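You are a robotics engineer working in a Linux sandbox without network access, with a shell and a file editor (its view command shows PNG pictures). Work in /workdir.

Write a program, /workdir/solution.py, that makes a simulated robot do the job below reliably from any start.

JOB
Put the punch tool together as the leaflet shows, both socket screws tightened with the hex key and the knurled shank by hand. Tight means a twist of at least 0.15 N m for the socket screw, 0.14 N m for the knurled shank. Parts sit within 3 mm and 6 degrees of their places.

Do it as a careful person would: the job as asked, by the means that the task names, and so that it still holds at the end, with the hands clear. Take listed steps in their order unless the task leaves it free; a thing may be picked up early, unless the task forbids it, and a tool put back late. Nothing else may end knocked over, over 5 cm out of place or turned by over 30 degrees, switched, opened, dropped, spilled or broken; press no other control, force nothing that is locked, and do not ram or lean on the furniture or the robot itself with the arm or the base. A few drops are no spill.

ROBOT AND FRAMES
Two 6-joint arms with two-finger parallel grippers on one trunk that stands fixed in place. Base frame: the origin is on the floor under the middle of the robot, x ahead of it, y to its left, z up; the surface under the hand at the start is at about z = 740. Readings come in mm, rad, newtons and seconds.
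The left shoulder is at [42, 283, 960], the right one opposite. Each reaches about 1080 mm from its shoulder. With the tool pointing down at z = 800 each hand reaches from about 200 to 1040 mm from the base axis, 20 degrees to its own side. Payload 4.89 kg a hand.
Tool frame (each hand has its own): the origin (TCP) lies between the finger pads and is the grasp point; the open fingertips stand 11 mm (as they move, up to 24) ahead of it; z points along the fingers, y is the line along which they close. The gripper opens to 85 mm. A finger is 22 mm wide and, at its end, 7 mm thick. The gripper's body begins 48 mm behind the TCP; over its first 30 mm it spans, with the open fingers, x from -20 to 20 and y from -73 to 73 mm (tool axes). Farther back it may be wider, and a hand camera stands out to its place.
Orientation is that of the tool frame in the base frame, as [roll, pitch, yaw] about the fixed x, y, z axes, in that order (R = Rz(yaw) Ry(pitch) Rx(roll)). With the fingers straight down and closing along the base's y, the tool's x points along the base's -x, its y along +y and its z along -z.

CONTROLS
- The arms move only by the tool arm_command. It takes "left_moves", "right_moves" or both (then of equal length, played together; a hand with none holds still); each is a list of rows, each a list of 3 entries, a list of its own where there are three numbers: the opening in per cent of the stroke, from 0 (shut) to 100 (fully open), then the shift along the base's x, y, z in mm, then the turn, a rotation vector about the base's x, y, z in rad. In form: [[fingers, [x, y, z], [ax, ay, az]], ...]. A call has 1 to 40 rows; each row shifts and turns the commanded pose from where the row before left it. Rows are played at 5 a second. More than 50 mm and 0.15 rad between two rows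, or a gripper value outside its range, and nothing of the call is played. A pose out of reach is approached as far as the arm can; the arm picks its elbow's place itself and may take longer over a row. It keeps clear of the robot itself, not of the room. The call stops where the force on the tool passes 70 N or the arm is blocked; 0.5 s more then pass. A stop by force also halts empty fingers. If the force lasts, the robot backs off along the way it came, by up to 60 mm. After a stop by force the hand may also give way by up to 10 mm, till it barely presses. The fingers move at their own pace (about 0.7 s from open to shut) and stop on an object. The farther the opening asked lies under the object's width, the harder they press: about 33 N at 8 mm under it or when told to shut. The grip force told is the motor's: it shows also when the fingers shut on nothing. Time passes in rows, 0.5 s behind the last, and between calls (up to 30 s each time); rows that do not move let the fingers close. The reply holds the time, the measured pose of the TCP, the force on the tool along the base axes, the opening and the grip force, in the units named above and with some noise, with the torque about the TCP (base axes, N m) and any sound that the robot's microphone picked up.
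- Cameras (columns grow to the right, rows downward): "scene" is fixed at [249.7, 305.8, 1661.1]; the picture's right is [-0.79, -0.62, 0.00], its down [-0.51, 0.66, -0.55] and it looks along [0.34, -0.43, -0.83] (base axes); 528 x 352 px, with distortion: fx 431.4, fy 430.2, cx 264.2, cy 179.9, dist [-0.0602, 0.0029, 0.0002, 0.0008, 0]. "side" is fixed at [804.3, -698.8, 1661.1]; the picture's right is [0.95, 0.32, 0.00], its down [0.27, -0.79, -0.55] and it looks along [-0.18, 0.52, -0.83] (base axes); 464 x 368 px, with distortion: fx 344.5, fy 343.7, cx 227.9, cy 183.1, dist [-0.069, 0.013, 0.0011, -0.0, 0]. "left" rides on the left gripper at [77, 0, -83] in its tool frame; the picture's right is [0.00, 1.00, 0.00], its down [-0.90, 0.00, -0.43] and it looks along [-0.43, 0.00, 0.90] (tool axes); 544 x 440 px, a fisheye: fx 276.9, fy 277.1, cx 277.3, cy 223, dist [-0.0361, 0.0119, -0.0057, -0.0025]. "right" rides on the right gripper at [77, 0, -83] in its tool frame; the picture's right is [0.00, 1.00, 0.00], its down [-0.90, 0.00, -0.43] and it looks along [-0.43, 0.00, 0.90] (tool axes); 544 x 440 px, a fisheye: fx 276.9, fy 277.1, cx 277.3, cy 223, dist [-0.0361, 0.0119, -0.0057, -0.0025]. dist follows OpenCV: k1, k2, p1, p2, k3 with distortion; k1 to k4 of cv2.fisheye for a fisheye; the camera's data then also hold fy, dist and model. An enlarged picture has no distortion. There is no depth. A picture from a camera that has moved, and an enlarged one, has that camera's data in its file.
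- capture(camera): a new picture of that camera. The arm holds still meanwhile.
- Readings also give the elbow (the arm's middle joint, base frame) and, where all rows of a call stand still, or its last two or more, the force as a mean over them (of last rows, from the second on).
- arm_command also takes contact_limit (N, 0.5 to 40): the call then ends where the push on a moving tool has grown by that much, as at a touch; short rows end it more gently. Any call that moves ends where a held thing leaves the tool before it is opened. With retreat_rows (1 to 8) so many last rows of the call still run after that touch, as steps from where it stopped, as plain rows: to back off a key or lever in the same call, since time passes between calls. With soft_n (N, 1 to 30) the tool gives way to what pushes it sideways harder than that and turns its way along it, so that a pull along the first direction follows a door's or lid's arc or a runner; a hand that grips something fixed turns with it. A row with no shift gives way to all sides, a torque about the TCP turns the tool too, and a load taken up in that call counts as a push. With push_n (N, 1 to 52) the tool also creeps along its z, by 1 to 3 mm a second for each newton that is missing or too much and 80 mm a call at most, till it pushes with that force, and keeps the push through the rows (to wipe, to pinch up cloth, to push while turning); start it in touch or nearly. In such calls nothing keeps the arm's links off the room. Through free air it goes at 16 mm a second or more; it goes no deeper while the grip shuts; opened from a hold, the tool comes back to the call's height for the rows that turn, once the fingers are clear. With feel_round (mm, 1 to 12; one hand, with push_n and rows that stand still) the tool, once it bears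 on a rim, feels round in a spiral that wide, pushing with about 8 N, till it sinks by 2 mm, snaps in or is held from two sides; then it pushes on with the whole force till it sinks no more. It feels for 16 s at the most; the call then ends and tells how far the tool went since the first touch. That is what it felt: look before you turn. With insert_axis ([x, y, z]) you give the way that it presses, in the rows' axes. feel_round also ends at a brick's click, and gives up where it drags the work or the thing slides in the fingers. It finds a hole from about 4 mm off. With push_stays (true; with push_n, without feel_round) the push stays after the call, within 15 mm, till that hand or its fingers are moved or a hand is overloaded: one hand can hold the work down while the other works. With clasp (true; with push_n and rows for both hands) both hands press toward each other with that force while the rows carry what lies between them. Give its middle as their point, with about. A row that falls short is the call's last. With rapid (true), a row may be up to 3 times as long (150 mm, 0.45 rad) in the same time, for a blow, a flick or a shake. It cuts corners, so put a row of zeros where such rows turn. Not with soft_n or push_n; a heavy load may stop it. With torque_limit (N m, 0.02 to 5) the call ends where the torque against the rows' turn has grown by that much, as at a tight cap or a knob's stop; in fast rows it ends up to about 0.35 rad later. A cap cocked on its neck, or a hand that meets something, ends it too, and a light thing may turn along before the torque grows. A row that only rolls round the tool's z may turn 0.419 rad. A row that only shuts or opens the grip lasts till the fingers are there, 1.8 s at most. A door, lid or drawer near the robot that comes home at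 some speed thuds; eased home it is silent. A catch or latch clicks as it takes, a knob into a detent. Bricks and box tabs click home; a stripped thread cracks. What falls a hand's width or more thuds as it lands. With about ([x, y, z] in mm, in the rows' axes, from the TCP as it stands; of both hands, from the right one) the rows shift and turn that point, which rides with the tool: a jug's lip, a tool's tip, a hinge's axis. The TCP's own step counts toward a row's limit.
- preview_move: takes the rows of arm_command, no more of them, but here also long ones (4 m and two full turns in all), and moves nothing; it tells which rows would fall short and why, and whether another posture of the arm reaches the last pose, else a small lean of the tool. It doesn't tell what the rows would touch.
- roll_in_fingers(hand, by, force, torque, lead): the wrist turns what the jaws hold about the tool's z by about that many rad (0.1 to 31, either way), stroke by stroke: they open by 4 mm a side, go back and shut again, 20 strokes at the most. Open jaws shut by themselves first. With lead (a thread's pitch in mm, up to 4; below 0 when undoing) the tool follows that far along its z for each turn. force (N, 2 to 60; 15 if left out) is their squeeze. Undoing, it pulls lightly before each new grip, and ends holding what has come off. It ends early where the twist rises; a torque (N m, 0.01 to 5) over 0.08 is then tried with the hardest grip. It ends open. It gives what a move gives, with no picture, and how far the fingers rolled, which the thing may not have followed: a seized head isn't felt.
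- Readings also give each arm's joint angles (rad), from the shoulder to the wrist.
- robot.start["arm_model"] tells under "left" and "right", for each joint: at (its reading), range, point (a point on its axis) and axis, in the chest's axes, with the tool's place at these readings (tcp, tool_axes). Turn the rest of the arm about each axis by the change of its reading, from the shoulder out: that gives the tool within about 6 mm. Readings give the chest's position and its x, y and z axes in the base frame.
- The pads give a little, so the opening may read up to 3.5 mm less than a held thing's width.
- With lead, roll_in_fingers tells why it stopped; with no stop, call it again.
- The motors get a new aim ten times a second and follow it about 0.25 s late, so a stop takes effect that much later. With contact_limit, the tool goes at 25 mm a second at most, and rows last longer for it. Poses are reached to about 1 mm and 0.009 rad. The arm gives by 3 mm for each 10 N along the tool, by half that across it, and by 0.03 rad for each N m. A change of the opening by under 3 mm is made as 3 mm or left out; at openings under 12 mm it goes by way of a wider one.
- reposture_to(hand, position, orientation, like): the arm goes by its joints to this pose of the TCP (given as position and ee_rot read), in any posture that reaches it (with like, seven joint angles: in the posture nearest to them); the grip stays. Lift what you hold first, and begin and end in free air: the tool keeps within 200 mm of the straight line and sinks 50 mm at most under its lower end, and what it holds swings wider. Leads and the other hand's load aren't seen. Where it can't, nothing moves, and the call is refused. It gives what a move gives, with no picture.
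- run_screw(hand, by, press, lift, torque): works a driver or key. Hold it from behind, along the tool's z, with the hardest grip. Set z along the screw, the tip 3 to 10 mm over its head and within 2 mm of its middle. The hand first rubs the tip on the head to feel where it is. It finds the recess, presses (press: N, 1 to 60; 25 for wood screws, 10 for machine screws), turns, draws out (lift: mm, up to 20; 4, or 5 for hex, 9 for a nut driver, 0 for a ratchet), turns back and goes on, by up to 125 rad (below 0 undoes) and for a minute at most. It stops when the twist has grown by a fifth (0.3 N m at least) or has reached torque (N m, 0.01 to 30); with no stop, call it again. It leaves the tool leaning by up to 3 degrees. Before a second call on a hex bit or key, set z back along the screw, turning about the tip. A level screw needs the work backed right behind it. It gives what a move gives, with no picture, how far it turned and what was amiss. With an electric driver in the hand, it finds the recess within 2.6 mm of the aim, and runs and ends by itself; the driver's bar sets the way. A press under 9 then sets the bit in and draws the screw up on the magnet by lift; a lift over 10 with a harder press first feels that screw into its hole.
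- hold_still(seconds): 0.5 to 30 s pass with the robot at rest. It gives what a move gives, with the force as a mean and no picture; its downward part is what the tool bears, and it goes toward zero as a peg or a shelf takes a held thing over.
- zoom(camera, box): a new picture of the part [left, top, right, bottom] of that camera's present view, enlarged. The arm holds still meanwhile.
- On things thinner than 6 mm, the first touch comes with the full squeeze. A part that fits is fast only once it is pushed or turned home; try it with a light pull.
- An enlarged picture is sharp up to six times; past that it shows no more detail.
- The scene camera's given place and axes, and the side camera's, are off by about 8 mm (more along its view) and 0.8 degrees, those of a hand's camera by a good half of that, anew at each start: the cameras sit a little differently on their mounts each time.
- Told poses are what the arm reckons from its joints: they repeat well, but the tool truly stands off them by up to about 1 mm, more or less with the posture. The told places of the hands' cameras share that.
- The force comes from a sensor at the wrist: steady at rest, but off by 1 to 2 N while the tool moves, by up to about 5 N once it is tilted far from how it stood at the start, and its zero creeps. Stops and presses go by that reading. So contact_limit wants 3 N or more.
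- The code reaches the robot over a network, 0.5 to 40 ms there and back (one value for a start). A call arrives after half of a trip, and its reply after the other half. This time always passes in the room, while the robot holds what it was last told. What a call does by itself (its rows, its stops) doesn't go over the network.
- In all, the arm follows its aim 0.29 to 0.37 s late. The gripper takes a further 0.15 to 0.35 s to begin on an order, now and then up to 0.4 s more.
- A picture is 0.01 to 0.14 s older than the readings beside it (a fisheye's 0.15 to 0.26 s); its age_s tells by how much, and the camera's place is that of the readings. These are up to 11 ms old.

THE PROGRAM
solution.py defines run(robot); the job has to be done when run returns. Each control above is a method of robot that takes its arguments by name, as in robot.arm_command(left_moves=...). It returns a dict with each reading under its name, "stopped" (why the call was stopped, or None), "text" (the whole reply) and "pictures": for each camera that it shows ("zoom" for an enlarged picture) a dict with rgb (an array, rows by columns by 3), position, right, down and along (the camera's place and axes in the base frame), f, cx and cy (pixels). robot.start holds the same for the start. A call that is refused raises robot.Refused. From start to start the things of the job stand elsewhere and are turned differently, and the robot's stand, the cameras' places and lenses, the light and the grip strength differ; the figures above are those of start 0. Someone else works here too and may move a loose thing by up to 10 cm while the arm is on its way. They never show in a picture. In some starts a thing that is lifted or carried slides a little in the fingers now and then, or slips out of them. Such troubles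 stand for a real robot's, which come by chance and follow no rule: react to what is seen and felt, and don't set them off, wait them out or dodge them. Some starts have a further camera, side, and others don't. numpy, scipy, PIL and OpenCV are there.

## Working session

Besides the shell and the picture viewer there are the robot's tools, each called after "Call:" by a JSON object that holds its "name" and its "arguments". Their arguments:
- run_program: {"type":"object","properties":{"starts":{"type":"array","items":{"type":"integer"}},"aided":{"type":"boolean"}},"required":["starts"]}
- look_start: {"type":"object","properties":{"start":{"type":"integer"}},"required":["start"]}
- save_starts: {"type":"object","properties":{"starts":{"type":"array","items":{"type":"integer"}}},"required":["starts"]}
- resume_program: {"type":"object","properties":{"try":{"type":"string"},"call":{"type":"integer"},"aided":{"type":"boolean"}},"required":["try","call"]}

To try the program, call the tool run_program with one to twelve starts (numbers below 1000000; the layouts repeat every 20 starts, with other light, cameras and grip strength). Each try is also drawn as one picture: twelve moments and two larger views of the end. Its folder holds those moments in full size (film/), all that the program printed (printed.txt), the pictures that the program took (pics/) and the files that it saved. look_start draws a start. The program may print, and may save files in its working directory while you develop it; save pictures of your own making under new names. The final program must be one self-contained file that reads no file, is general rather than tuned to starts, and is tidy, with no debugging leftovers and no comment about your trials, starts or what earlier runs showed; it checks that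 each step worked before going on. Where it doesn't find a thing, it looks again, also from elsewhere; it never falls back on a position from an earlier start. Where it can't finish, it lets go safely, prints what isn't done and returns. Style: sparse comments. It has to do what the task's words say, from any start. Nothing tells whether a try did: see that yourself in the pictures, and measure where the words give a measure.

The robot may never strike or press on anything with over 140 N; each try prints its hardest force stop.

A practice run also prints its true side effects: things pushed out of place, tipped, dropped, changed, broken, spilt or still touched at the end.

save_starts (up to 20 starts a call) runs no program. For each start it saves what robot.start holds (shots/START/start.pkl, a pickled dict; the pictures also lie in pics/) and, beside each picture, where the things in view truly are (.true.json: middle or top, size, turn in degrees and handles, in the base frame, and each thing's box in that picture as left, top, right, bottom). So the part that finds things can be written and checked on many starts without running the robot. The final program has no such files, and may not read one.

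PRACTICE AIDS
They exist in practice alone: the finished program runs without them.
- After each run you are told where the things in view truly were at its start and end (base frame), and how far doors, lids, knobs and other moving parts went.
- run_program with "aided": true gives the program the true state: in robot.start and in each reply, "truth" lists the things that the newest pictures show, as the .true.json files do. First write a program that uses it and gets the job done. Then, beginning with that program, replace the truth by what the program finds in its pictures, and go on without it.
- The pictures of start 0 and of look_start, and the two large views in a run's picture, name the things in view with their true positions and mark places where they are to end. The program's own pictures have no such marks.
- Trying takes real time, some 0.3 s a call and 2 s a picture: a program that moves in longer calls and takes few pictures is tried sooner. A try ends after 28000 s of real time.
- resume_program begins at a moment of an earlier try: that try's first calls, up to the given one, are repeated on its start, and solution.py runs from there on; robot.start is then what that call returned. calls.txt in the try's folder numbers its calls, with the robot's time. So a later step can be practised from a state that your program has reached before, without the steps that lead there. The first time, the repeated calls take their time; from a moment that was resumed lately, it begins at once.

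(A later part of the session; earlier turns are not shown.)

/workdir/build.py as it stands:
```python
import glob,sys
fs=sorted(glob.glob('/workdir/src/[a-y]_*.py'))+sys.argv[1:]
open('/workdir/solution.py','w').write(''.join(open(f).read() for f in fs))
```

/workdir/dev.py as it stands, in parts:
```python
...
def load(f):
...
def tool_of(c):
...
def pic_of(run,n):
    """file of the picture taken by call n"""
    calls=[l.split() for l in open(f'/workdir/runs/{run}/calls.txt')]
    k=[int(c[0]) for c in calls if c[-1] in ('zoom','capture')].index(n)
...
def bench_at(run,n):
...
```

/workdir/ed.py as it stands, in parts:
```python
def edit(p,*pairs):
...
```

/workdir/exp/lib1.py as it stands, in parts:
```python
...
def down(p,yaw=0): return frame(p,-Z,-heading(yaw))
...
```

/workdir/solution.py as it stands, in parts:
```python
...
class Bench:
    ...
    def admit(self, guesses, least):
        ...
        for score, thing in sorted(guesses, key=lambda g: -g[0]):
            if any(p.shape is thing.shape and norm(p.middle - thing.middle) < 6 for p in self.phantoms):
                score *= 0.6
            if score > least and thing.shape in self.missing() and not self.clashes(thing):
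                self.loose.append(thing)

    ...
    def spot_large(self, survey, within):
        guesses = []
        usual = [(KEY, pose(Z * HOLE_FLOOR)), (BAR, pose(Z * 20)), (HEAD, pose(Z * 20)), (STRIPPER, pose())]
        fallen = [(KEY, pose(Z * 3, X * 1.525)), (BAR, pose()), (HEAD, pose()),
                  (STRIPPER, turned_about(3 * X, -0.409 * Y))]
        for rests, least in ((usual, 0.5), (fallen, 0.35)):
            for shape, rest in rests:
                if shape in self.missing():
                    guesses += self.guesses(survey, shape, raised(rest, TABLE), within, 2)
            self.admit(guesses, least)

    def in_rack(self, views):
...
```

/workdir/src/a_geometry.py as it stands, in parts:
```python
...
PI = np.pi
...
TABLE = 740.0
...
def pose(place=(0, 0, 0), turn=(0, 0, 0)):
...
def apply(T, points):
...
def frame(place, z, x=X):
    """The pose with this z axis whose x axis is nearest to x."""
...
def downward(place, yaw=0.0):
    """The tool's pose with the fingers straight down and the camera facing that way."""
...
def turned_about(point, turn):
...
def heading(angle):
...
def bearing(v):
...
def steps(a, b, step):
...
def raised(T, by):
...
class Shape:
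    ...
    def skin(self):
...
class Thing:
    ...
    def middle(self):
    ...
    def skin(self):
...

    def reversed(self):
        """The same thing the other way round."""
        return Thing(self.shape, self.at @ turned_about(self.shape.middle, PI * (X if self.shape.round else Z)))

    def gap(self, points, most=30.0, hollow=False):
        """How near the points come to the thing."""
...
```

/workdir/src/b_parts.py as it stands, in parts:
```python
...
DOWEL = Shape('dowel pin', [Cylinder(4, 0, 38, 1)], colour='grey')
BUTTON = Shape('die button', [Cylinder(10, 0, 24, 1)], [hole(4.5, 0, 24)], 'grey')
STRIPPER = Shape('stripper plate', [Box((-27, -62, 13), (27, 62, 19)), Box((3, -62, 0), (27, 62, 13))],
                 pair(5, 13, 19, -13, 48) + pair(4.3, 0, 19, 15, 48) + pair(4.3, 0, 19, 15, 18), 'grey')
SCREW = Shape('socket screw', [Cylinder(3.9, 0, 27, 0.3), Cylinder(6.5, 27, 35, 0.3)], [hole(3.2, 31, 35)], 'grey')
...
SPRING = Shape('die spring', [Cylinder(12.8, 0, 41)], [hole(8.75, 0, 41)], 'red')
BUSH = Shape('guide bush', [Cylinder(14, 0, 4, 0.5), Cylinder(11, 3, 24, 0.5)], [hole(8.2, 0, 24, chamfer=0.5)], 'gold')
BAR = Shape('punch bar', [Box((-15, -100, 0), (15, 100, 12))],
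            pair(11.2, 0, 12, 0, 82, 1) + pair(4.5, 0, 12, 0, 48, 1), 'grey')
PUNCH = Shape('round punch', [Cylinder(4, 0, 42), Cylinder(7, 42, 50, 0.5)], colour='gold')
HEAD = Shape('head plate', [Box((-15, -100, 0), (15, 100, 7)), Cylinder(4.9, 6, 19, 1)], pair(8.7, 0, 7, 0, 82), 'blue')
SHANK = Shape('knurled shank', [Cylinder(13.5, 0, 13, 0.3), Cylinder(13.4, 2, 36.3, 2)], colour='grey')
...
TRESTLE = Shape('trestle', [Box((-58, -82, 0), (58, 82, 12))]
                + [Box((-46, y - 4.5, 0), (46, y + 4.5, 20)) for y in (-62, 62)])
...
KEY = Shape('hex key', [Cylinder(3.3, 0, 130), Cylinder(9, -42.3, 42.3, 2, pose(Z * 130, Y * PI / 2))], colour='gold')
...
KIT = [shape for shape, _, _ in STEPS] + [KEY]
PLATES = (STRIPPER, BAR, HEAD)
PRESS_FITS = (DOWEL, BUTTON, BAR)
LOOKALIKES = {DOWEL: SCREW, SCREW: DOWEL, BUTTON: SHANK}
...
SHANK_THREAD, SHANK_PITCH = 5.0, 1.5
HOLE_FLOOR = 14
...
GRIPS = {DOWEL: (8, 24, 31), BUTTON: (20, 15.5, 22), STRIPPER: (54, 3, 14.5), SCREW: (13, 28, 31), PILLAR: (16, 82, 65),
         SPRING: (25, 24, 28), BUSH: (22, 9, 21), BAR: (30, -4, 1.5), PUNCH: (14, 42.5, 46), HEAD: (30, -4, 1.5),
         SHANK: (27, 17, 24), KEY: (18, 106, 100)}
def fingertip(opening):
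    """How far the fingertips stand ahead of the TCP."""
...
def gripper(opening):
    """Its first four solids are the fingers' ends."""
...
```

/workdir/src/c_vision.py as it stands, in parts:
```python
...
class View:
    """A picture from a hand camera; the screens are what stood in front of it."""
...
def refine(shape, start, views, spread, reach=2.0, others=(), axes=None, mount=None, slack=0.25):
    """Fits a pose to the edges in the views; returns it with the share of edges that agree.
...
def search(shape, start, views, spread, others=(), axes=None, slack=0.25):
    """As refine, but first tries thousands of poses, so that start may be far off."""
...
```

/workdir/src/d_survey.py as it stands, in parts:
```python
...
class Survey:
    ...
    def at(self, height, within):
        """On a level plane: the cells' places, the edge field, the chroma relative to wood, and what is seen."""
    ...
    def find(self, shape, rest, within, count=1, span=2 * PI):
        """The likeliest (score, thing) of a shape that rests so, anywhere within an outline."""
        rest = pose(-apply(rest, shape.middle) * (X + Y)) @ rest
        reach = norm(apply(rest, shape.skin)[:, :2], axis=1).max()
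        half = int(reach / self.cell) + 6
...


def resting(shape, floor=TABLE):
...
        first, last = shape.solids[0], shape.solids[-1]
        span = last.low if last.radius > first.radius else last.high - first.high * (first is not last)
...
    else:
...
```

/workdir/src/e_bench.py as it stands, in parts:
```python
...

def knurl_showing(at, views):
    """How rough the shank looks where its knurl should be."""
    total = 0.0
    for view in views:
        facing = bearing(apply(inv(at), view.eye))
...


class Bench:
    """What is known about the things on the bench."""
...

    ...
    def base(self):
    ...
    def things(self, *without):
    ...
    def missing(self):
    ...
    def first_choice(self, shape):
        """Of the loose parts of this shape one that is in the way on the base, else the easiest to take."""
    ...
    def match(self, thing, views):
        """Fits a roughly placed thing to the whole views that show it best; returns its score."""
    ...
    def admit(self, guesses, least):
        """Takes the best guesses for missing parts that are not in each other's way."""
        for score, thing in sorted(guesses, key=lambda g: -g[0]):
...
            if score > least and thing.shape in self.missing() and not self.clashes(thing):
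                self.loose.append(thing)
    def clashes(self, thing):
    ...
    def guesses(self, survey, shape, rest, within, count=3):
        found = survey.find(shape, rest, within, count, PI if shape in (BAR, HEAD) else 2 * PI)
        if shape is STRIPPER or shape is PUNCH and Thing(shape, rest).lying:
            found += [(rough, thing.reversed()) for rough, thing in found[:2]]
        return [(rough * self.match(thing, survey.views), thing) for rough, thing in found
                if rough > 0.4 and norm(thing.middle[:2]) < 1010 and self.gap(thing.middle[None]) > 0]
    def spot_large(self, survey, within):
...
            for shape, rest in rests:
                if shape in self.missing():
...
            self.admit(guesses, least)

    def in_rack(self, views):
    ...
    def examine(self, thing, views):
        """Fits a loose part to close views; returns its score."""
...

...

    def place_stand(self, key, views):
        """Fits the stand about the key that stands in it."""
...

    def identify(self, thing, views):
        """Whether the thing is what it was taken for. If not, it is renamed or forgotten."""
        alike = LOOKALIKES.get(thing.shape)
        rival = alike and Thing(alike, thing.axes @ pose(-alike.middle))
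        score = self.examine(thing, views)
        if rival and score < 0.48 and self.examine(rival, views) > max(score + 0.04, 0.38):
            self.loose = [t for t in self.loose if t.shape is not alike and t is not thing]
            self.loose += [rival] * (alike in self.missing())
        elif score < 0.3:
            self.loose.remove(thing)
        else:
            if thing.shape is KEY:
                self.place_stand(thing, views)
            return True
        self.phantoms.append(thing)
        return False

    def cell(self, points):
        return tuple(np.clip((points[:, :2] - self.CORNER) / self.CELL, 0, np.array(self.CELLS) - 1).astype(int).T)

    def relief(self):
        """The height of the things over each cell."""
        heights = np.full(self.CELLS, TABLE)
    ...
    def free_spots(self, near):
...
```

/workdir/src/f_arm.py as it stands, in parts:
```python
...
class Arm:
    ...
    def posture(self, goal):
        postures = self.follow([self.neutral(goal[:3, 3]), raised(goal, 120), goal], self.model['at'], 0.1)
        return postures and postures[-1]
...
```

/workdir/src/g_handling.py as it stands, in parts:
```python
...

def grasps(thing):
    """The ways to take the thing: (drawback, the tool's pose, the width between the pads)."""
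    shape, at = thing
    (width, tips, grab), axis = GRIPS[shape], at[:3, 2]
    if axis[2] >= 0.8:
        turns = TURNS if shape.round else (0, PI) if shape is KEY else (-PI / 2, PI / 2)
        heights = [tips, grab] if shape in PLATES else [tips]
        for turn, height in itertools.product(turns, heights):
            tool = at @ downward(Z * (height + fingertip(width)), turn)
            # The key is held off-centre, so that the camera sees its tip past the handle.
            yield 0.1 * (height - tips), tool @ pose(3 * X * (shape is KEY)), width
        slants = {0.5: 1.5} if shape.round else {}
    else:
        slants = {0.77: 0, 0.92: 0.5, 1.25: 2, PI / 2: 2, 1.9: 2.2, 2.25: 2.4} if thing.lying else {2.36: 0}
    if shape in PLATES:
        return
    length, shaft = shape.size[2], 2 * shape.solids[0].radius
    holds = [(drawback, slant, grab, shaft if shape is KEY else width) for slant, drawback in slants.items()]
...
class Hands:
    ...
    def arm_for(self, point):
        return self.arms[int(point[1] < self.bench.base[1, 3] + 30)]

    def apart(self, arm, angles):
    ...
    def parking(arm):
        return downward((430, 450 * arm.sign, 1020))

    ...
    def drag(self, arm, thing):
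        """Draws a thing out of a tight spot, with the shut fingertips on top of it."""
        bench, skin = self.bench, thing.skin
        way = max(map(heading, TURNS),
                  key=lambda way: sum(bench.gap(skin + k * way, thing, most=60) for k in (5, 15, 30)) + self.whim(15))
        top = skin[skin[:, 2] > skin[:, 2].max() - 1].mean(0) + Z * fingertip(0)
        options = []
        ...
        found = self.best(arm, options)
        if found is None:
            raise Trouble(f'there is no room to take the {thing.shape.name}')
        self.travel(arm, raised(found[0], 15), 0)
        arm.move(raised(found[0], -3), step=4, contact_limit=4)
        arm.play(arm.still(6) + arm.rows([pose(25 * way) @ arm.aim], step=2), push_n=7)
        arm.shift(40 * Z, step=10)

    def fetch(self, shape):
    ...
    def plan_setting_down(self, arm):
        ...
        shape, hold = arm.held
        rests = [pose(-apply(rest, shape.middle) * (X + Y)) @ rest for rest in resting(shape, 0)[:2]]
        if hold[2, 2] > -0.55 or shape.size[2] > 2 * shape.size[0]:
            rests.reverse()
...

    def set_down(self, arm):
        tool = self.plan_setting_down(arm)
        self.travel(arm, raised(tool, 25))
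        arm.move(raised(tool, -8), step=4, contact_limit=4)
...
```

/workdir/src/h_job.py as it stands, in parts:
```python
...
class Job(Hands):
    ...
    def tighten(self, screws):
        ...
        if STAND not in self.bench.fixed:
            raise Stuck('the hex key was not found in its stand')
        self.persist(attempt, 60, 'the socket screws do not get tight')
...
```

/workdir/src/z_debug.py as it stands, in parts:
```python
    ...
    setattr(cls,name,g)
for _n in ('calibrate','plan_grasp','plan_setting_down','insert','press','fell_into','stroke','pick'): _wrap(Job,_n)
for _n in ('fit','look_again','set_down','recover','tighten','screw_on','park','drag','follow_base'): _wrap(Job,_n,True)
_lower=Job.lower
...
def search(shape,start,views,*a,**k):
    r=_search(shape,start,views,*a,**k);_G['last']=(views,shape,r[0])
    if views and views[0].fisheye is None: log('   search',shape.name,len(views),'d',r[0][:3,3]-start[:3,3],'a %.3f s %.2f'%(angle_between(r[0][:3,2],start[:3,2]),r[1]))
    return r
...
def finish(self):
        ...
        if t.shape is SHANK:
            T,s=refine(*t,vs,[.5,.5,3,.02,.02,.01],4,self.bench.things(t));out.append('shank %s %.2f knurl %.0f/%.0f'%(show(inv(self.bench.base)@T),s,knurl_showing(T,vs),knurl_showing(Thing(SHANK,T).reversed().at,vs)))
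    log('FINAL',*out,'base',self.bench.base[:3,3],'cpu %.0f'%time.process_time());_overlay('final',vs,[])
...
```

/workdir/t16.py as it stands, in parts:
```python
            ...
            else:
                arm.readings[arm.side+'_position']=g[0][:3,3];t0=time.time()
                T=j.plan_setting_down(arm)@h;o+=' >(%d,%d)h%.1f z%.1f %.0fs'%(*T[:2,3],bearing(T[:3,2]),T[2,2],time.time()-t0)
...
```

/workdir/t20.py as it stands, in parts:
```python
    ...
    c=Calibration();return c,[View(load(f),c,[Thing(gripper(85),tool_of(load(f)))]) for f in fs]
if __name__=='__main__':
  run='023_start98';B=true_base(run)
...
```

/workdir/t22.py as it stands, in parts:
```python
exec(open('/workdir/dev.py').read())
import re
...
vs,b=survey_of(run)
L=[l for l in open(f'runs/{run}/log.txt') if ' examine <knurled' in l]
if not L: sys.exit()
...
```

```bash
cd /workdir && cp -r src src_bak_024 && cat ed.py && python3 - <<'E'
from ed import edit
edit('d','''def resting(shape, floor=TABLE):
    """The ways in which a part can rest on a level surface: upright, lying, upside down."""
    upright = pose(Z * floor)
    if not shape.round:
        return [upright]
    first, last = shape.solids[0], shape.solids[-1]
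    span = last.low if last.radius > first.radius else last.high - first.high * (first is not last)
    lying = pose(turn=Y * (PI / 2 - np.arctan2(last.radius - first.radius, span)))
    lying[2, 3] = floor - apply(lying, shape.skin)[:, 2].min()
    return [upright, lying, pose(Z * (floor + shape.size[2]), Y * PI)]
''','''def resting(shape, floor=TABLE):
    """The ways in which a part can rest on a level surface, over the origin: upright, lying, upside down, aslant."""
    if shape.round:
        first, last = shape.solids[0], shape.solids[-1]
        span = last.low if last.radius > first.radius else last.high - first.high * (first is not last)
        turns = Y * (PI / 2 - np.arctan2(last.radius - first.radius, span)), Y * PI
    else:
        turns = TUMBLES[shape]
    rests = [pose(turn=turn) @ pose(-shape.middle) for turn in (0 * Z, *turns)]
    return [raised(rest, floor - apply(rest, shape.skin)[:, 2].min()) for rest in rests]
''','''        rest = pose(-apply(rest, shape.middle) * (X + Y)) @ rest
        reach =''','''        rest = pose(-apply(rest, shape.middle) * (X + Y)) @ rest
        reach =''')
edit('b','''SHANK_THREAD, SHANK_PITCH''','''TUMBLES = {STRIPPER: (Y * PI / 2, Y * PI, -0.41 * Y), BAR: (Y * PI / 2,), HEAD: (Y * PI / 2, Y * PI, 2.27 * Y),
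           KEY: (1.525 * X,)}
SHANK_THREAD, SHANK_PITCH''')
edit('e','''            if any(p.shape is thing.shape and norm(p.middle - thing.middle) < 6 for p in self.phantoms):
                score *= 0.6
''','''            score *= 0.6 ** sum(p.shape is thing.shape and norm(p.middle - thing.middle) < 6 for p in self.phantoms)
''','''        guesses = []
        usual = [(KEY, pose(Z * HOLE_FLOOR)), (BAR, pose(Z * 20)), (HEAD, pose(Z * 20)), (STRIPPER, pose())]
        fallen = [(KEY, pose(Z * 3, X * 1.525)), (BAR, pose()), (HEAD, pose()),
                  (STRIPPER, turned_about(3 * X, -0.409 * Y))]
        for rests, least in ((usual, 0.5), (fallen, 0.35)):
            for shape, rest in rests:
                if shape in self.missing():
                    guesses += self.guesses(survey, shape, raised(rest, TABLE), within, 2)
            self.admit(guesses, least)
''','''        guesses, heights = [], {KEY: HOLE_FLOOR, BAR: TRESTLE.size[2], HEAD: TRESTLE.size[2], STRIPPER: 0}
        usual = [(shape, pose(Z * (TABLE + height))) for shape, height in heights.items()]
        fallen = [(shape, rest) for shape in heights for rest in resting(shape)[shape in (KEY, STRIPPER):]]
        for rests, least in ((usual, 0.5), (fallen, 0.3)):
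            for shape, rest in rests:
                if shape in self.missing():
                    guesses += self.guesses(survey, shape, rest, within, 2)
            self.admit(guesses, least)
''','''    def place_stand(self, key, views):''','''    def reconsider(self, thing, views):
        """The best (score, thing) of the ways in which the part may rest at about that place."""
        shape, others, found = thing.shape, self.things(thing), []
        axes = pose(thing.middle, Z * (bearing(thing.at[:3, 1 + (shape is KEY and thing.lying)]) - PI / 2))
        spread = [7, 7, 1, 0.01, 0.01, 0.3] if shape.round else [10, 7, 7, 0.08, 0.15, 0.06]
        for rest in resting(shape, max(TABLE, thing.skin[:, 2].min()))[:2 if shape.round else None]:
            for turn in (0, PI) if not shape.round else steps(0, PI, PI / 4) if rest[2, 2] < 0.8 else (0,):
                start = raised(axes, -axes[2, 3]) @ pose(turn=Z * turn) @ rest
                found.append(search(shape, start, views, spread, others, axes))
        rivals = [Thing(shape, at) for at, _ in sorted(found, key=lambda fit: -fit[1])[:3]]
        return max(((self.examine(rival, views, others), rival) for rival in rivals), key=lambda fit: fit[0])

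    def place_stand(self, key, views):''')
E
grep -n "examine" src/*.py
```

```text
def edit(p,*pairs):
    p=[f for f in __import__('glob').glob(f'/workdir/src/{p}_*.py')][0];s=open(p).read()
    for a,b in zip(pairs[::2],pairs[1::2]):
        assert s.count(a)==1,(p,s.count(a),a)
        s=s.replace(a,b)
    open(p,'w').write(s)
src/e_bench.py:159:    def examine(self, thing, views):
src/e_bench.py:179:        return max(((self.examine(rival, views, others), rival) for rival in rivals), key=lambda fit: fit[0])
src/e_bench.py:191:        score = self.examine(thing, views)
src/e_bench.py:192:        if rival and score < 0.48 and self.examine(rival, views) > max(score + 0.04, 0.38):
src/z_debug.py:72:_examine=Bench.examine
src/z_debug.py:73:def examine(self,thing,views):
src/z_debug.py:74:    s=_examine(self,thing,views);log('examine',_fmt(thing),'%.2f'%s);_overlay('exam '+thing.shape.name,views,[thing]);return s
src/z_debug.py:75:Bench.examine=examine
```

```bash
cd /workdir && python3 - <<'E'
from ed import edit
import re
s=open('src/e_bench.py').read()
a=s.index('    def examine(self');b=s.index('    def place_stand(');c=s.index('    def identify(');d=s.index('    def cell(')
s=s[:a]+'''    def examine(self, thing, views):
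        """Fits a loose part to close views; returns its score."""
        shape = thing.shape
        spread = [2, 2, 5, 0.12, 0.12, 0.01] if thing.lying else [2, 2, 1, 0.03, 0.03, 0.03]
        spread = [2, 2, 2, 0.02, 0.03, 0.02] if shape in PLATES else spread
        fits = [search(*way, views, spread, self.things(), thing.axes) for way in both_ways(thing)]
        thing.at, score = max(fits, key=lambda fit: fit[1] * (knurl_showing(fit[0], views) if shape is SHANK else 1))
        return score

    def rivals(self, thing, views):
        """What else the views may show: the same part resting in another way, or one that looks like it."""
        shape, fits = thing.shape, []
        ground = pose(thing.middle * (X + Y), Z * (bearing(thing.at[:3, 1 + (shape is KEY)]) + PI / 2))
        spread = [7, 7, 1, 0.01, 0.01, 0.3] if shape.round else [10, 7, 7, 0.08, 0.15, 0.06]
        for rest in resting(shape, max(TABLE, thing.skin[:, 2].min()))[:2 if shape.round else None]:
            for turn in (0, PI) if not shape.round else steps(0, PI, PI / 4) if rest[2, 2] < 0.8 else (0,):
                start = ground @ pose(turn=Z * turn) @ rest
                fits.append(search(shape, start, views, spread, self.things(), raised(ground, thing.middle[2])))
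        rivals = [Thing(shape, at) for at, _ in sorted(fits, key=lambda fit: -fit[1])[:2]]
        return rivals + [Thing(alike, thing.axes @ pose(-alike.middle)) for alike in LOOKALIKES.get(shape, ())]

'''+s[b:c]+'''    def identify(self, thing, views):
        """Whether the thing is what it was taken for. If not, it is renamed or forgotten."""
        self.loose.remove(thing)
        guess = Thing(*thing)
        score = self.examine(thing, views)
        for rival in self.rivals(guess, views) if views and score < 0.5 else ():
            better = self.examine(rival, views)
            if better > max(score + 0.04, 0.38):
                score, (thing.shape, thing.at) = better, rival
        renamed = thing.shape is not guess.shape
        if renamed or score < 0.38:
            self.phantoms.append(guess)
        if renamed:
            self.loose = [t for t in self.loose if t.shape is not thing.shape]
        if score < 0.3 or thing.shape not in self.missing():
            return False
        self.loose.append(thing)
        if thing.shape is KEY:
            self.place_stand(thing, views)
        return not renamed

'''+s[d:]
open('src/e_bench.py','w').write(s)
edit('e','''            found += [(rough, thing.reversed()) for rough, thing in found[:2]]
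''','''            found += [(rough, both_ways(thing)[1]) for rough, thing in found[:2]]
''','''class Bench:''','''def both_ways(thing):
    """The thing, and the same the other way round if that is hard to tell from it."""
    shape, at = thing
    if shape in (SCREW, PUNCH, BUSH, SHANK):
        return [thing, Thing(shape, at @ turned_about(shape.middle, PI * X))]
    if shape in (STRIPPER, HEAD):
        return [thing, Thing(shape, at @ turned_about(shape.solids[0].at[:3, 3], PI * (Y if shape is HEAD else Z)))]
    return [thing]


class Bench:''','''count, PI if shape in (BAR, HEAD) else 2 * PI)''','''count, PI if shape in (BAR, HEAD) and rest[2, 2] > 0.9 else 2 * PI)''')
edit('a','''    def reversed(self):
        """The same thing the other way round."""
        return Thing(self.shape, self.at @ turned_about(self.shape.middle, PI * (X if self.shape.round else Z)))

''','')
edit('b','LOOKALIKES = {DOWEL: SCREW, SCREW: DOWEL, BUTTON: SHANK}','LOOKALIKES = {DOWEL: [SCREW], SCREW: [DOWEL], BUTTON: [SHANK]}')
edit('z','knurl_showing(Thing(SHANK,T).reversed().at,vs)','knurl_showing(both_ways(Thing(SHANK,T))[1].at,vs)')
E
cat > t23.py <<'E'
# re-run identify on the saved close views of a run
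exec(open('/workdir/dev.py').read())
import re
cv2.setNumThreads(1)
def close_of(run,n):
    b,cs=bench_at(run,n)
    calls=[l.split() for l in open(f'/workdir/runs/{run}/calls.txt')]
    ks=[int(c[0]) for c in calls if c[-1]=='zoom' and int(c[0])<=n][-2:]
    side=[l for l in open(f'runs/{run}/log.txt') if f'#{ks[1]-1} ' in l and ' . ' in l][0].split(' . ')[1][0]
    vs=[]
    for k in ks:
        c=load(pic_of(run,k));vs.append(View(c,cs['left' if side=='l' else 'right'],[Thing(gripper(85),tool_of(c))]))
    return b,vs
if __name__=='__main__':
  for run in sys.argv[2:]:
    seen=set()
    for l in open(f'runs/{run}/log.txt'):
        m=re.match(r' *\d+ #(\d+) examine <([a-z ]+) \[(.*)\] z\[(.*)\]> (.*)',l)
        if not m or not re.search(sys.argv[1],m[2]) or m[1] in seen: continue
        seen.add(m[1]);n=int(m[1]);p=np.array(m[3].split(),float);z=np.array(m[4].split(),float)
        b,vs=close_of(run,n)
        c=[t for t in b.loose if t.shape.name==m[2] and norm(t.at[:3,3]-p)<60]
        if not c: continue
        t=min(c,key=lambda t:norm(t.at[:3,3]-p));t0=time.process_time()
        order=[s.name for s in KIT];b.loose=[u for u in b.loose if u is t or order.index(u.shape.name)>order.index(m[2])]
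        ok=b.identify(t,vs)
        print(run,n,m[2],'was',p,z,m[5],'now',ok,t.shape.name if t.shape.name!=m[2] else '',t.at[:3,3].round(1),t.at[:3,2],'%.2f'%refine(*t,vs,[.1]*3+[.001]*3,1,b.things(t))[1],'%.1fs'%(time.process_time()-t0),'CHANGED' if norm(t.at[:3,3]-p)>2 else '',flush=True)
        if len(seen)>3 and 'shank' in m[2]: break
E
python3 t23.py 'shank|head' 024_start104 024_start119 024_start109
```

```text
024_start104 573 head plate was [ 712.3 -281.3  760.8] [-0.02 -0.    1.  ] 0.60 now True  [ 712.1 -281.4  767.8] [ 0.04  0.   -1.  ] 0.63 1.3s CHANGED
024_start104 604 knurled shank was [ 569.3 -369.4  737. ] [-0.07 -0.11  0.99] 0.23 now True  [ 559.9 -353.6  753.9] [ 0.43 -0.9   0.01] 0.47 4.4s CHANGED
024_start104 673 knurled shank was [580.8 109.2 775.2] [-0.01 -0.97  0.25] 0.33 now True  [550.3  80.  765.7] [0.05 0.01 1.  ] 0.54 5.3s CHANGED
024_start104 677 knurled shank was [581.3 109.  774.3] [-0.01 -0.96  0.26] 0.33 now True  [556.6 109.9 777.7] [-0.   -0.96  0.27] 0.40 5.1s CHANGED
024_start119 689 head plate was [ 762.7 -331.   760.8] [-0.01  0.    1.  ] 0.61 now True  [ 762.5 -330.9  767.8] [ 0.04 -0.   -1.  ] 0.63 1.3s CHANGED
024_start119 719 knurled shank was [ 513.1 -348.3  738.2] [-0.08 -0.03  1.  ] 0.20 now True  [ 502.  -331.5  754.2] [ 0.51 -0.86 -0.  ] 0.43 4.5s CHANGED
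024_start119 916 knurled shank was [ 502.  -331.5  754. ] [ 0.5  -0.86  0.03] 0.41 now True  [ 502.  -331.5  754. ] [ 0.5  -0.86  0.03] 0.41 4.6s 
024_start109 736 head plate was [ 752.6 -383.3  760.4] [-0.01  0.    1.  ] 0.61 now True  [ 752.4 -383.3  767.5] [ 0.05  0.   -1.  ] 0.64 1.2s CHANGED
024_start109 759 head plate was [ 733.6 -353.   763.6] [-0.  0.  1.] 0.60 now True  [ 733.6 -353.   770.6] [ 0. -0. -1.] 0.73 1.2s CHANGED
024_start109 782 head plate was [ 727.8 -359.8  763.5] [ 0.   -0.01  1.  ] 0.59 now True  [ 727.9 -359.9  770.6] [-0.    0.01 -1.  ] 0.71 1.3s CHANGED
```

```bash
cd /workdir && python3 - <<'E'
from ed import edit
edit('e','''def knurl_showing(at, views):
    """How rough the shank looks where its knurl should be."""
    total = 0.0
''','''def credit(shape, at, views):
    """A weight that tells which way round a part is: the head plate's stud is faint, the shank's knurl looks rough."""
    if shape is not SHANK:
        return 0.89 if shape is HEAD and at[2, 2] < -0.8 else 1.0
    total = 0.0
''','fit[1] * (knurl_showing(fit[0], views) if shape is SHANK else 1))','fit[1] * credit(shape, fit[0], views))',
'''            if better > max(score + 0.04, 0.38):''','''            if better > max(score + 0.04, 0.38) and not self.clashes(rival):''',
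'''        if score < 0.3 or thing.shape not in self.missing():''','''        if score < (0.42 if self.clashes(thing) else 0.3) or thing.shape not in self.missing():''')
edit('z','knurl_showing(T,vs),knurl_showing(both','credit(SHANK,T,vs),credit(SHANK,both')
E
(python3 t23.py '.' 024_start104 024_start119 024_start109 024_start101 024_start107 > /tmp/o1 & python3 t23.py '.' 024_start111 024_start117 024_start115 023_start80 023_start82 > /tmp/o2; wait); cat /tmp/o1 /tmp/o2 | wc -l; cat /tmp/o1 /tmp/o2 | grep -e CHANGED -e False
```

```text
217
024_start104 604 knurled shank was [ 569.3 -369.4  737. ] [-0.07 -0.11  0.99] 0.23 now True  [ 559.9 -353.6  753.9] [ 0.43 -0.9   0.01] 0.47 4.6s CHANGED
024_start119 719 knurled shank was [ 513.1 -348.3  738.2] [-0.08 -0.03  1.  ] 0.20 now True  [ 502.  -331.5  754.2] [ 0.51 -0.86 -0.  ] 0.43 3.7s CHANGED
024_start109 759 head plate was [ 733.6 -353.   763.6] [-0.  0.  1.] 0.60 now True  [ 733.6 -353.   770.6] [ 0. -0. -1.] 0.73 1.2s CHANGED
024_start109 782 head plate was [ 727.8 -359.8  763.5] [ 0.   -0.01  1.  ] 0.59 now True  [ 727.9 -359.9  770.6] [-0.    0.01 -1.  ] 0.71 1.2s CHANGED
```

```bash
cd /workdir && python3 - <<'E'
from ed import edit
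edit('g','''def grasps(thing):
    """The ways to take the thing: (drawback, the tool's pose, the width between the pads)."""
    shape, at = thing
    (width, tips, grab), axis = GRIPS[shape], at[:3, 2]
    if axis[2] >= 0.8:
        turns = TURNS if shape.round else (0, PI) if shape is KEY else (-PI / 2, PI / 2)
        heights = [tips, grab] if shape in PLATES else [tips]
        for turn, height in itertools.product(turns, heights):
            tool = at @ downward(Z * (height + fingertip(width)), turn)
            # The key is held off-centre, so that the camera sees its tip past the handle.
            yield 0.1 * (height - tips), tool @ pose(3 * X * (shape is KEY)), width
        slants = {0.5: 1.5} if shape.round else {}
    else:
        slants = {0.77: 0, 0.92: 0.5, 1.25: 2, PI / 2: 2, 1.9: 2.2, 2.25: 2.4} if thing.lying else {2.36: 0}
    if shape in PLATES:
        return
''','''def cornerwise(plate, face):
    """The tool's poses that take a plate at 45 degrees, from its upper (1) or lower (-1) face, the deeper ones first."""
    slab = plate.shape.solids[0]
    for beyond, way, along in itertools.product((4, -0.7), (-1, 1), (-12, 12)):
        corner = frame(Y * along - Z * face * (slab.half[2] + beyond), way * Y - face * Z, way * Y + face * Z)
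        yield plate.at @ slab.at @ corner @ pose((11, 0, -fingertip(plate.shape.size[0])))


def plate_grasps(plate):
    width, tips, grab = GRIPS[plate.shape]
    if plate.at[2, 2] < 0:
        return [(0.1 * k, tool, width) for k, tool in enumerate(cornerwise(plate, -1))]
    return [(0.1 * (height - tips), plate.at @ downward(Z * (height + fingertip(width)), turn), width)
            for turn, height in itertools.product((-PI / 2, PI / 2), (tips, grab))]


def grasps(thing):
    """The ways to take the thing: (drawback, the tool's pose, the width between the pads)."""
    shape, at = thing
    if shape in PLATES:
        yield from () if thing.lying else plate_grasps(thing)
        return
    (width, tips, grab), axis = GRIPS[shape], at[:3, 2]
    if axis[2] >= 0.8:
        for turn in TURNS if shape.round else (0, PI):
            # The key is held off-centre, so that the camera sees its tip past the handle.
            yield 0, at @ downward(Z * (tips + fingertip(width)), turn) @ pose(3 * X * (shape is KEY)), width
        slants = {0.5: 1.5} if shape.round else {}
    else:
        slants = {0.77: 0, 0.92: 0.5, 1.25: 2, PI / 2: 2, 1.9: 2.2, 2.25: 2.4} if thing.lying else {2.36: 0}
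''','''        return self.arms[int(point[1] < self.bench.base[1, 3] + 30)]
''','''        """The arm on that side, unless the point is too close to its shoulder."""
        near = self.arms[int(point[1] < self.bench.base[1, 3] + 30)]
        spot = downward((*point[:2], TABLE + 20))
        return next((arm for arm in (near, self.other(near)) if arm.posture(spot) is not None), near)
''','''        """Draws a thing out of a tight spot, with the shut fingertips on top of it."""
        bench, skin = self.bench, thing.skin
        way = max(map(heading, TURNS),
                  key=lambda way: sum(bench.gap(skin + k * way, thing, most=60) for k in (5, 15, 30)) + self.whim(15))
''','''        """With the shut fingertips on top, draws a thing out of a tight spot, or topples a plate that is on edge."""
        bench, skin, far = self.bench, thing.skin, 25
        way = max(map(heading, TURNS),
                  key=lambda way: sum(bench.gap(skin + k * way, thing, most=60) for k in (5, 15, 30)) + self.whim(15))
        if thing.shape in PLATES and thing.lying:
            way, far = -heading(bearing(thing.at[:3, 2])), 40
''','''        if found is None:
            raise Trouble(f'there is no room to take the {thing.shape.name}')
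        self.travel(arm, raised(found[0], 15), 0)
        arm.move(raised(found[0], -3), step=4, contact_limit=4)
        arm.play(arm.still(6) + arm.rows([pose(25 * way) @ arm.aim], step=2), push_n=7)
''','''        if found is None:
            bench.phantoms.append(thing)
            return
        self.travel(arm, raised(found[0], 15), 0)
        arm.move(raised(found[0], -3), step=4, contact_limit=4)
        arm.play(arm.still(6) + arm.rows([pose(far * way) @ arm.aim], step=2), push_n=7)
''','''        rests = [pose(-apply(rest, shape.middle) * (X + Y)) @ rest for rest in resting(shape, 0)[:2]]
''','''        rests = resting(shape, 0)[:1 if shape in PLATES else 2]
''','''    def set_down(self, arm):
        tool = self.plan_setting_down(arm)
''','''    def plan_handing_over(self, giver, taker):
        """Both tools' poses at which the giver's plate hangs between them, close over a free spot."""
        shape, hold = giver.held
        hand = gripper(round(giver.opening))
        for spot, turn in itertools.product(self.bench.free_spots(450 * X), (0, -0.5, 0.5)):
            across = heading(turn - giver.sign * PI / 2)
            plate = Thing(shape, frame(spot + 150 * Z, across, np.cross(Z, across) * -np.sign(hold[2, 1])))
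            giving = plate.at @ inv(hold)
            for taking in cornerwise(plate, 1):
                if taking[2, 2] < 0 and Thing(hand, giving).gap(apply(taking, hand.skin)) > 4 and all(
                        self.reaches(arm, tool) and self.bench.room(tool, 85) > 1.5
                        for arm, tool in ((giver, giving), (taker, taking), (taker, pose(60 * across) @ taking))):
                    return giving, taking, across
        raise Trouble(f'there is no room to turn the {shape.name} over')

    def hand_over(self, giver, taker):
        """Passes a plate that is upside down to the other hand, which takes it from its upper face."""
        giving, taking, across = self.plan_handing_over(giver, taker)
        self.park(taker)
        self.travel(giver, giving)
        self.travel(taker, pose(60 * across) @ taking, giver.opening + 16)
        taker.move(taking, step=8, rest=2, contact_limit=6)
        taker.grip(0)
        if abs(taker.opening - giver.opening) < 4:
            taker.held, taker.gripped = Thing(giver.held.shape, inv(taker.tool) @ giver.load.at), taker.opening
            giver.held = None
        empty, away = (giver, -across) if taker.held else (taker, across)
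        empty.grip(giver.opening + 16)
        empty.shift(60 * away, step=10)
        self.park(empty)
        if not taker.held:
            raise Trouble(f'the {giver.held.shape.name} could not be handed over')

    def set_down(self, arm):
        if arm.held.shape in PLATES and arm.held.at[2, 2] > 0:
            self.hand_over(arm, self.other(arm))
            arm = self.other(arm)
        tool = self.plan_setting_down(arm)
''')
edit('f','[self.neutral(goal[:3, 3]), raised(goal, 120), goal]','[self.neutral(goal[:3, 3] + 120 * Z), raised(goal, 120), goal]')
E
cat > t24.py <<'E'
exec(open('/workdir/dev.py').read())
class R:
    start=pickle.load(open('/workdir/shots/18/start.pkl','rb'));Refused=Exception
j=Job(R());j.bench,_=bench_at('024_start118',520)
def put(a,T):
    q=a.posture(T);a.readings[a.side+'_joint angles']=q;a.readings[a.side+'_position']=T[:3,3];return q
print('arm_for / reach with tilt')
for y in range(-700,551,50):
    row=[]
    for x in range(220,461,30):
        t=Thing(SPRING,pose((x,y,TABLE)));a=j.arm_for(t.middle);near=j.arms[int(y<-120)]
        row.append(a.side[0]+('+' if j.plan_grasp(a,t) else '-')+('+' if j.plan_grasp(near,t) else '-'))
    print('%5d'%y,*row)
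for P in ((430,450,1020),(520,450,1020),(600,450,1050),(650,400,1100),(560,470,1100)):
    out=[]
    for a,o in (j.arms,j.arms[::-1]):
        put(o,downward((P[0],P[1]*o.sign,P[2])))
        for p in ((318,359),(260,300),(300,430),(350,420)):
            out.append(min(j.apart(a,q) for T in (downward((p[0],p[1]*o.sign,z),yaw) for z in (780,900) for yaw in (-1,0,1)) for q in [a.posture(T)] if q is not None))
    print(P,np.round(out))
E
python3 t24.py
```

```text
arm_for / reach with tilt
 -700 r++ r++ r++ r++ r++ r++ r++ r++ r++
 -650 r++ r++ r++ r++ r++ r++ r++ r++ r++
 -600 r++ r++ r++ r++ r++ r++ r++ r++ r++
 -550 r++ r++ r++ r++ r++ r++ r++ r++ r++
 -500 r++ r++ r++ r++ r++ r++ r++ r++ r++
 -450 l++ l++ l++ r++ r++ r++ r++ r++ r++
 -400 l++ l++ l++ l++ l++ r++ r++ r++ r++
 -350 l++ l++ l++ l-- r++ r++ r++ r++ r++
 -300 l++ l++ l++ l++ r++ r++ r++ r++ r++
 -250 l++ l++ l++ r++ r++ r++ r++ r++ r++
 -200 l++ r++ r++ r++ r++ r++ r++ r++ r++
 -150 r++ r++ r++ r++ r++ r++ r++ r++ r++
 -100 l++ l++ l++ l++ l++ l++ l++ l++ l++
  -50 l++ l++ l++ l++ l++ l++ l++ l++ l++
    0 l++ l++ l++ l++ l++ l++ l++ l++ l++
   50 l++ l++ l++ l++ l++ l++ l++ l++ l++
  100 l++ l++ l++ l++ l++ l++ l++ l++ l++
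  150 l++ l++ l++ l++ l++ l++ l++ l++ l++
  200 r++ l++ l++ l++ l++ l++ l++ l++ l++
  250 r++ r++ r++ l++ l++ l++ l++ l++ l++
  300 r++ r++ r++ r++ l++ l++ l++ l++ l++
  350 r++ r++ r++ r++ l++ l++ l++ l++ l++
  400 r++ r++ r++ r++ r++ l++ l++ l++ l++
  450 r++ r++ r++ l++ l++ l++ l++ l++ l++
  500 l++ l-- l++ l++ l++ l++ l++ l++ l++
  550 l-- l-- l-- l-- l++ l++ l++ l++ l++
(430, 450, 1020) [-28.  17.  -4. -24. -28.  17.   1. -20.]
(520, 450, 1020) [ 7. 73. 54. 17.  7. 73. 59. 25.]
(600, 450, 1050) [ 82. 120. 138.  96.  82. 120. 136. 102.]
(650, 400, 1100) [ 91. 121. 173. 143.  91. 121. 177. 146.]
(560, 470, 1100) [ 85. 138. 134. 107.  91. 138. 137. 114.]
```

```bash
cd /workdir && python3 - <<'E'
from ed import edit
edit('g','downward((430, 450 * arm.sign, 1020))','downward((550, 450 * arm.sign, 1060))')
edit('z',"'drag','follow_base')","'drag','follow_base','hand_over')","'plan_setting_down','insert'","'plan_setting_down','plan_handing_over','insert'",
'''_examine=Bench.examine
def examine(self,thing,views):
    s=_examine(self,thing,views);log('examine',_fmt(thing),'%.2f'%s);_overlay('exam '+thing.shape.name,views,[thing]);return s
Bench.examine=examine
''','''_examine=Bench.examine
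def examine(self,thing,views):
    s=_examine(self,thing,views);_G['ex'].append((thing.at,s));return s
Bench.examine=examine
_identify=Bench.identify
def identify(self,thing,views):
    _G['ex']=[];_G['quiet']=1;was=_fmt(thing);r=_identify(self,thing,views);_G['quiet']=0
    log('   guess',was,r,*['%.2f'%s for _,s in _G['ex']])
    log('examine',_fmt(thing),'%.2f'%[s for T,s in _G['ex'] if T is thing.at][0]);_overlay('exam '+thing.shape.name,views,[thing]);return r
Bench.identify=identify
''',"if views and views[0].fisheye is None: log","if views and views[0].fisheye is None and not _G.get('quiet'): log")
E
cat > exp/camp.py <<'E'

def true_of(job,shape):
    ts=[t for t in job.arms[0].readings.get('truth',[]) if t['name']==shape.name]
    return [(t['centre'],t['yaw'],t['tilt']) for t in ts]
def good_grip(job,shape):
    def attempt(_):
        arm=job.take(shape)
        if arm.held.at[2,2]<(-0.5 if shape.round else -0.95) and not (shape is KEY and askew(arm.held.at)): return True
        job.put_away(arm)
    job.patience=6
    job.persist(attempt,8,'no good grip')
    return job.take(shape)
def drop(job,arm,rng,tilt):
    for _ in range(30):
        T=turned_about(arm.place,tilt*rng.uniform(.3,1)*heading(rng.uniform(0,7)))@arm.tool
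        low=min(apply(T@arm.held.at,arm.held.shape.skin)[:,2].min(),apply(T,gripper(85).skin)[:,2].min()-50)
        T=raised(T,TABLE+rng.uniform(45,80)-low)
        if job.reaches(arm,T) and job.bench.room(T,85)>1.5 and job.bench.gap(apply(T@arm.held.at,arm.held.shape.skin))>8: break
    else: T=raised(arm.tool,50)
    try: job.travel(arm,T)
    except Dropped: pass
    shape=arm.held and arm.held.shape
    arm.held=None;job.clue=arm.place;arm.grip(85);arm.shift(40*Z,step=10,rest=10)
def flip(job,shape):
    t=job.bench.first_choice(shape);arm=job.arm_for(t.middle)
    job.watch(job.other(arm),job.bench.work)
    job.bench.identify(t,job.close_views(arm,t))
    real=t.at;fake=real@turned_about(shape.solids[0].at[:3,3],PI*Y)
    t.at=fake;g=job.plan_grasp(arm,t);t.at=real
    if not job.pick(arm,t,*g): return
    arm.held.at=arm.held.at@inv(real)@fake
    job.hand_over(arm,job.other(arm));arm=job.other(arm)
    tool=job.plan_setting_down(arm);job.travel(arm,raised(tool,30));arm.move(raised(tool,-20),step=4,contact_limit=4)
    job.clue=arm.place;job.release(arm)
def run(robot):
    job=Job(robot);job.look_around()
    rng=np.random.default_rng(int(abs(robot.start['left_position'][0])*10))
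    for k,(how,shape) in enumerate(PLAN):
        try:
            log('CYCLE',k,how,shape.name)
            if how=='flip': flip(job,shape)
            else: drop(job,good_grip(job,shape),rng,how)
            n=_G['n'];arm=good_grip(job,shape);arm.picture()
            log('RESULT',k,how,shape.name,'ok after',_G['n']-n,true_of(job,shape))
            if k+1==len(PLAN) or PLAN[k+1][1] is not shape or PLAN[k+1][0]=='flip': job.put_away(arm)
        except (Trouble,Stuck) as e:
            log('RESULT',k,how,shape.name,'FAILED',e,true_of(job,shape))
            for a in job.arms:
                if a.held: a.held=None;a.grip(85)
        except Exception:
            log('CRASH',traceback.format_exc());return
_id2=Bench.identify
def identify(self,thing,views):
    r=_id2(self,thing,views);log('   TRUE',thing.middle,true_of(_G['job'],thing.shape));return r
Bench.identify=identify
_la=Job.look_again
def look_again(self,effort):
    if effort>1: raise Stuck('not found')
    _la(self,effort)
Job.look_again=look_again
E
echo "PLAN=[('flip',HEAD),('flip',STRIPPER),(1.3,KEY),(1.3,BAR)]" > exp/plan.py
python3 build.py src/z_debug.py exp/camp.py exp/plan.py && python3 -c "import solution"; cat > /tmp/c.py <<'E'
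exec(open('/workdir/dev.py').read())
class R:
    start=pickle.load(open('/workdir/shots/3/start.pkl','rb'));Refused=Exception
for run in ('024_start103','024_start105','024_start110'):
  j=Job(R());j.bench,_=bench_at(run,60)
  for shape in (HEAD,STRIPPER):
    t=j.bench.first_choice(shape);a=j.arm_for(t.middle);t.at=t.at@turned_about(shape.solids[0].at[:3,3],PI*Y)
    g=j.plan_grasp(a,t);a.held=Thing(shape,inv(g[0])@t.at);a.readings[a.side+'_opening']=shape.size[0];j.bench.loose.remove(t)
    t0=time.time();G,T,ac=j.plan_handing_over(a,j.other(a));o=j.other(a)
    print(run,a.side,show(g[0]),'\n  give',show(G),'\n  take',show(T),time.time()-t0,a.posture(G),o.posture(T))
    o.held=Thing(shape,inv(T)@G@a.held.at);o.readings[o.side+'_opening']=shape.size[0];a.held=None
    D=j.plan_setting_down(o);print('  down',show(D),show(D@o.held.at),time.time()-t0);o.held=None
E
python3 /tmp/c.py
```

```text
024_start103 right [ 761.04 -360.75  780.35] z[ 0.002 -0.707 -0.707] x[ 0.001 -0.707  0.707] 
  give [495.   101.73 910.71] z[ 0.     0.707 -0.707] x[-0.    -0.707 -0.707] 
  take [495.   135.27 886.71] z[-0.    -0.707 -0.707] x[ 0.     0.707 -0.707] 0.04774975776672363 [ 0.44  0.47  0.    1.96  2.83  0.87 -0.99] [-0.05  0.22  0.    2.27  2.45  0.79 -1.64]
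  down [505.   405.   822.71] z[-0. -0. -1.] x[-1.  0.  0.] [521.66 405.   810.71] z[-0.707  0.     0.707] x[ 0. -1. -0.] 0.14707088470458984
024_start103 left [475.21 -38.58 770.55] z[ 0.332 -0.625 -0.707] x[ 0.331 -0.625  0.707] 
  give [465.    13.77 908.21] z[ 0.    -0.707 -0.707] x[-0.     0.707 -0.707] 
  take [465.   -15.77 884.21] z[-0.     0.707 -0.707] x[ 0.    -0.707 -0.707] 0.03670096397399902 [ 0.24  0.27  0.    2.22  2.72  0.81 -1.24] [ 0.23  0.33  0.    2.24  2.79  0.81 -1.25]
  down [ 459.41 -103.5   770.77] z[-0.683  0.183 -0.707] x[-0.683  0.183  0.707] [ 465. -105.  740.] z[ 0. -0.  1.] x[0.259 0.966 0.   ] 0.6434650421142578
024_start105 right [ 712.52 -410.69  780.3 ] z[ 0.003 -0.707 -0.707] x[ 0.003 -0.707  0.707] 
  give [471.36 103.36 910.71] z[-0.339  0.621 -0.707] x[ 0.339 -0.621 -0.707] 
  take [453.03 136.91 886.71] z[ 0.339 -0.621 -0.707] x[-0.339  0.621 -0.707] 0.1738908290863037 [ 0.43  0.48  0.    1.77  2.18  0.79 -1.67] [-0.    0.17  0.    2.58  3.2   0.9  -0.92]
  down [505.   375.   826.04] z[-0. -0. -1.] x[-1.  0.  0.] [524.98 375.   810.71] z[-0.707 -0.     0.707] x[-0. -1. -0.] 0.2729029655456543
024_start105 left [299.26  -1.63 770.68] z[-0.428 -0.562 -0.707] x[-0.429 -0.563  0.707] 
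  give [465.59 113.92 884.21] z[ 0.339 -0.621 -0.707] x[-0.339  0.621 -0.707] 
  take [479.75  88.   908.21] z[-0.339  0.621 -0.707] x[ 0.339 -0.621 -0.707] 0.0961160659790039 [ 0.07  0.24  0.    2.53  3.26  0.93 -0.84] [ 0.4   0.48  0.    1.77  2.15  0.79 -1.71]
  down [ 420.29 -302.59  770.77] z[ 0.183  0.683 -0.707] x[0.183 0.683 0.707] [ 425. -285.  740.] z[0. 0. 1.] x[-0.966  0.259  0.   ] 0.7708559036254883
024_start110 right [ 711.6  -359.72  780.31] z[ 0.    -0.707 -0.707] x[-0.    -0.707  0.707] 
  give [491.36  93.36 910.71] z[-0.339  0.621 -0.707] x[ 0.339 -0.621 -0.707] 
  take [475.28 122.78 886.71] z[ 0.339 -0.621 -0.707] x[-0.339  0.621 -0.707] 0.16093039512634277 [ 0.4   0.5   0.    1.73  2.13  0.79 -1.71] [ 0.04  0.23  0.    2.51  3.22  0.92 -0.87]
  down [505.   425.   822.71] z[-0. -0. -1.] x[-1.  0.  0.] [521.66 425.   810.71] z[-0.707 -0.     0.707] x[-0. -1. -0.] 0.2594611644744873Traceback (most recent call last):
  File "/tmp/c.py", line 8, in <module>
    g=j.plan_grasp(a,t);a.held=Thing(shape,inv(g[0])@t.at);a.readings[a.side+'_opening']=shape.size[0];j.bench.loose.remove(t)
                                               ~^^^
TypeError: 'NoneType' object is not subscriptable
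```

```bash
cd /workdir && python3 - <<'E'
from ed import edit
edit('g','''    return [(0.1 * (height - tips), plate.at @ downward(Z * (height + fingertip(width)), turn), width)
            for turn, height in itertools.product((-PI / 2, PI / 2), (tips, grab))]
''','''    heights = (tips, grab) if plate.at[2, 3] + tips > TABLE else (grab,)
    return [(0.1 * (height - tips), plate.at @ downward(Z * (height + fingertip(width)), turn), width)
            for turn, height in itertools.product((-PI / 2, PI / 2), heights)]
''')
E
python3 /tmp/c.py 2>&1 | grep down; python3 build.py src/z_debug.py exp/camp.py exp/plan.py
```

```text
  down [501.82 405.85 760.27] z[-0.683  0.183 -0.707] x[-0.683  0.183  0.707] [505. 405. 740.] z[-0.  0.  1.] x[-0.259 -0.966  0.   ] 0.9214239120483398
  down [ 459.41 -103.5   770.77] z[-0.683  0.183 -0.707] x[-0.683  0.183  0.707] [ 465. -105.  740.] z[ 0. -0.  1.] x[0.259 0.966 0.   ] 0.7354974746704102
  down [501.82 375.85 764.97] z[-0.683  0.183 -0.707] x[-0.683  0.183  0.707] [505. 375. 740.] z[-0.  0.  1.] x[-0.259 -0.966  0.   ] 0.9946973323822021
  down [ 420.29 -302.59  770.77] z[ 0.183  0.683 -0.707] x[0.183 0.683 0.707] [ 425. -285.  740.] z[0. 0. 1.] x[-0.966  0.259  0.   ] 0.8749313354492188
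  down [501.82 425.85 760.27] z[-0.683  0.183 -0.707] x[-0.683  0.183  0.707] [505. 425. 740.] z[-0. -0.  1.] x[-0.259 -0.966  0.   ] 0.9912724494934082
```

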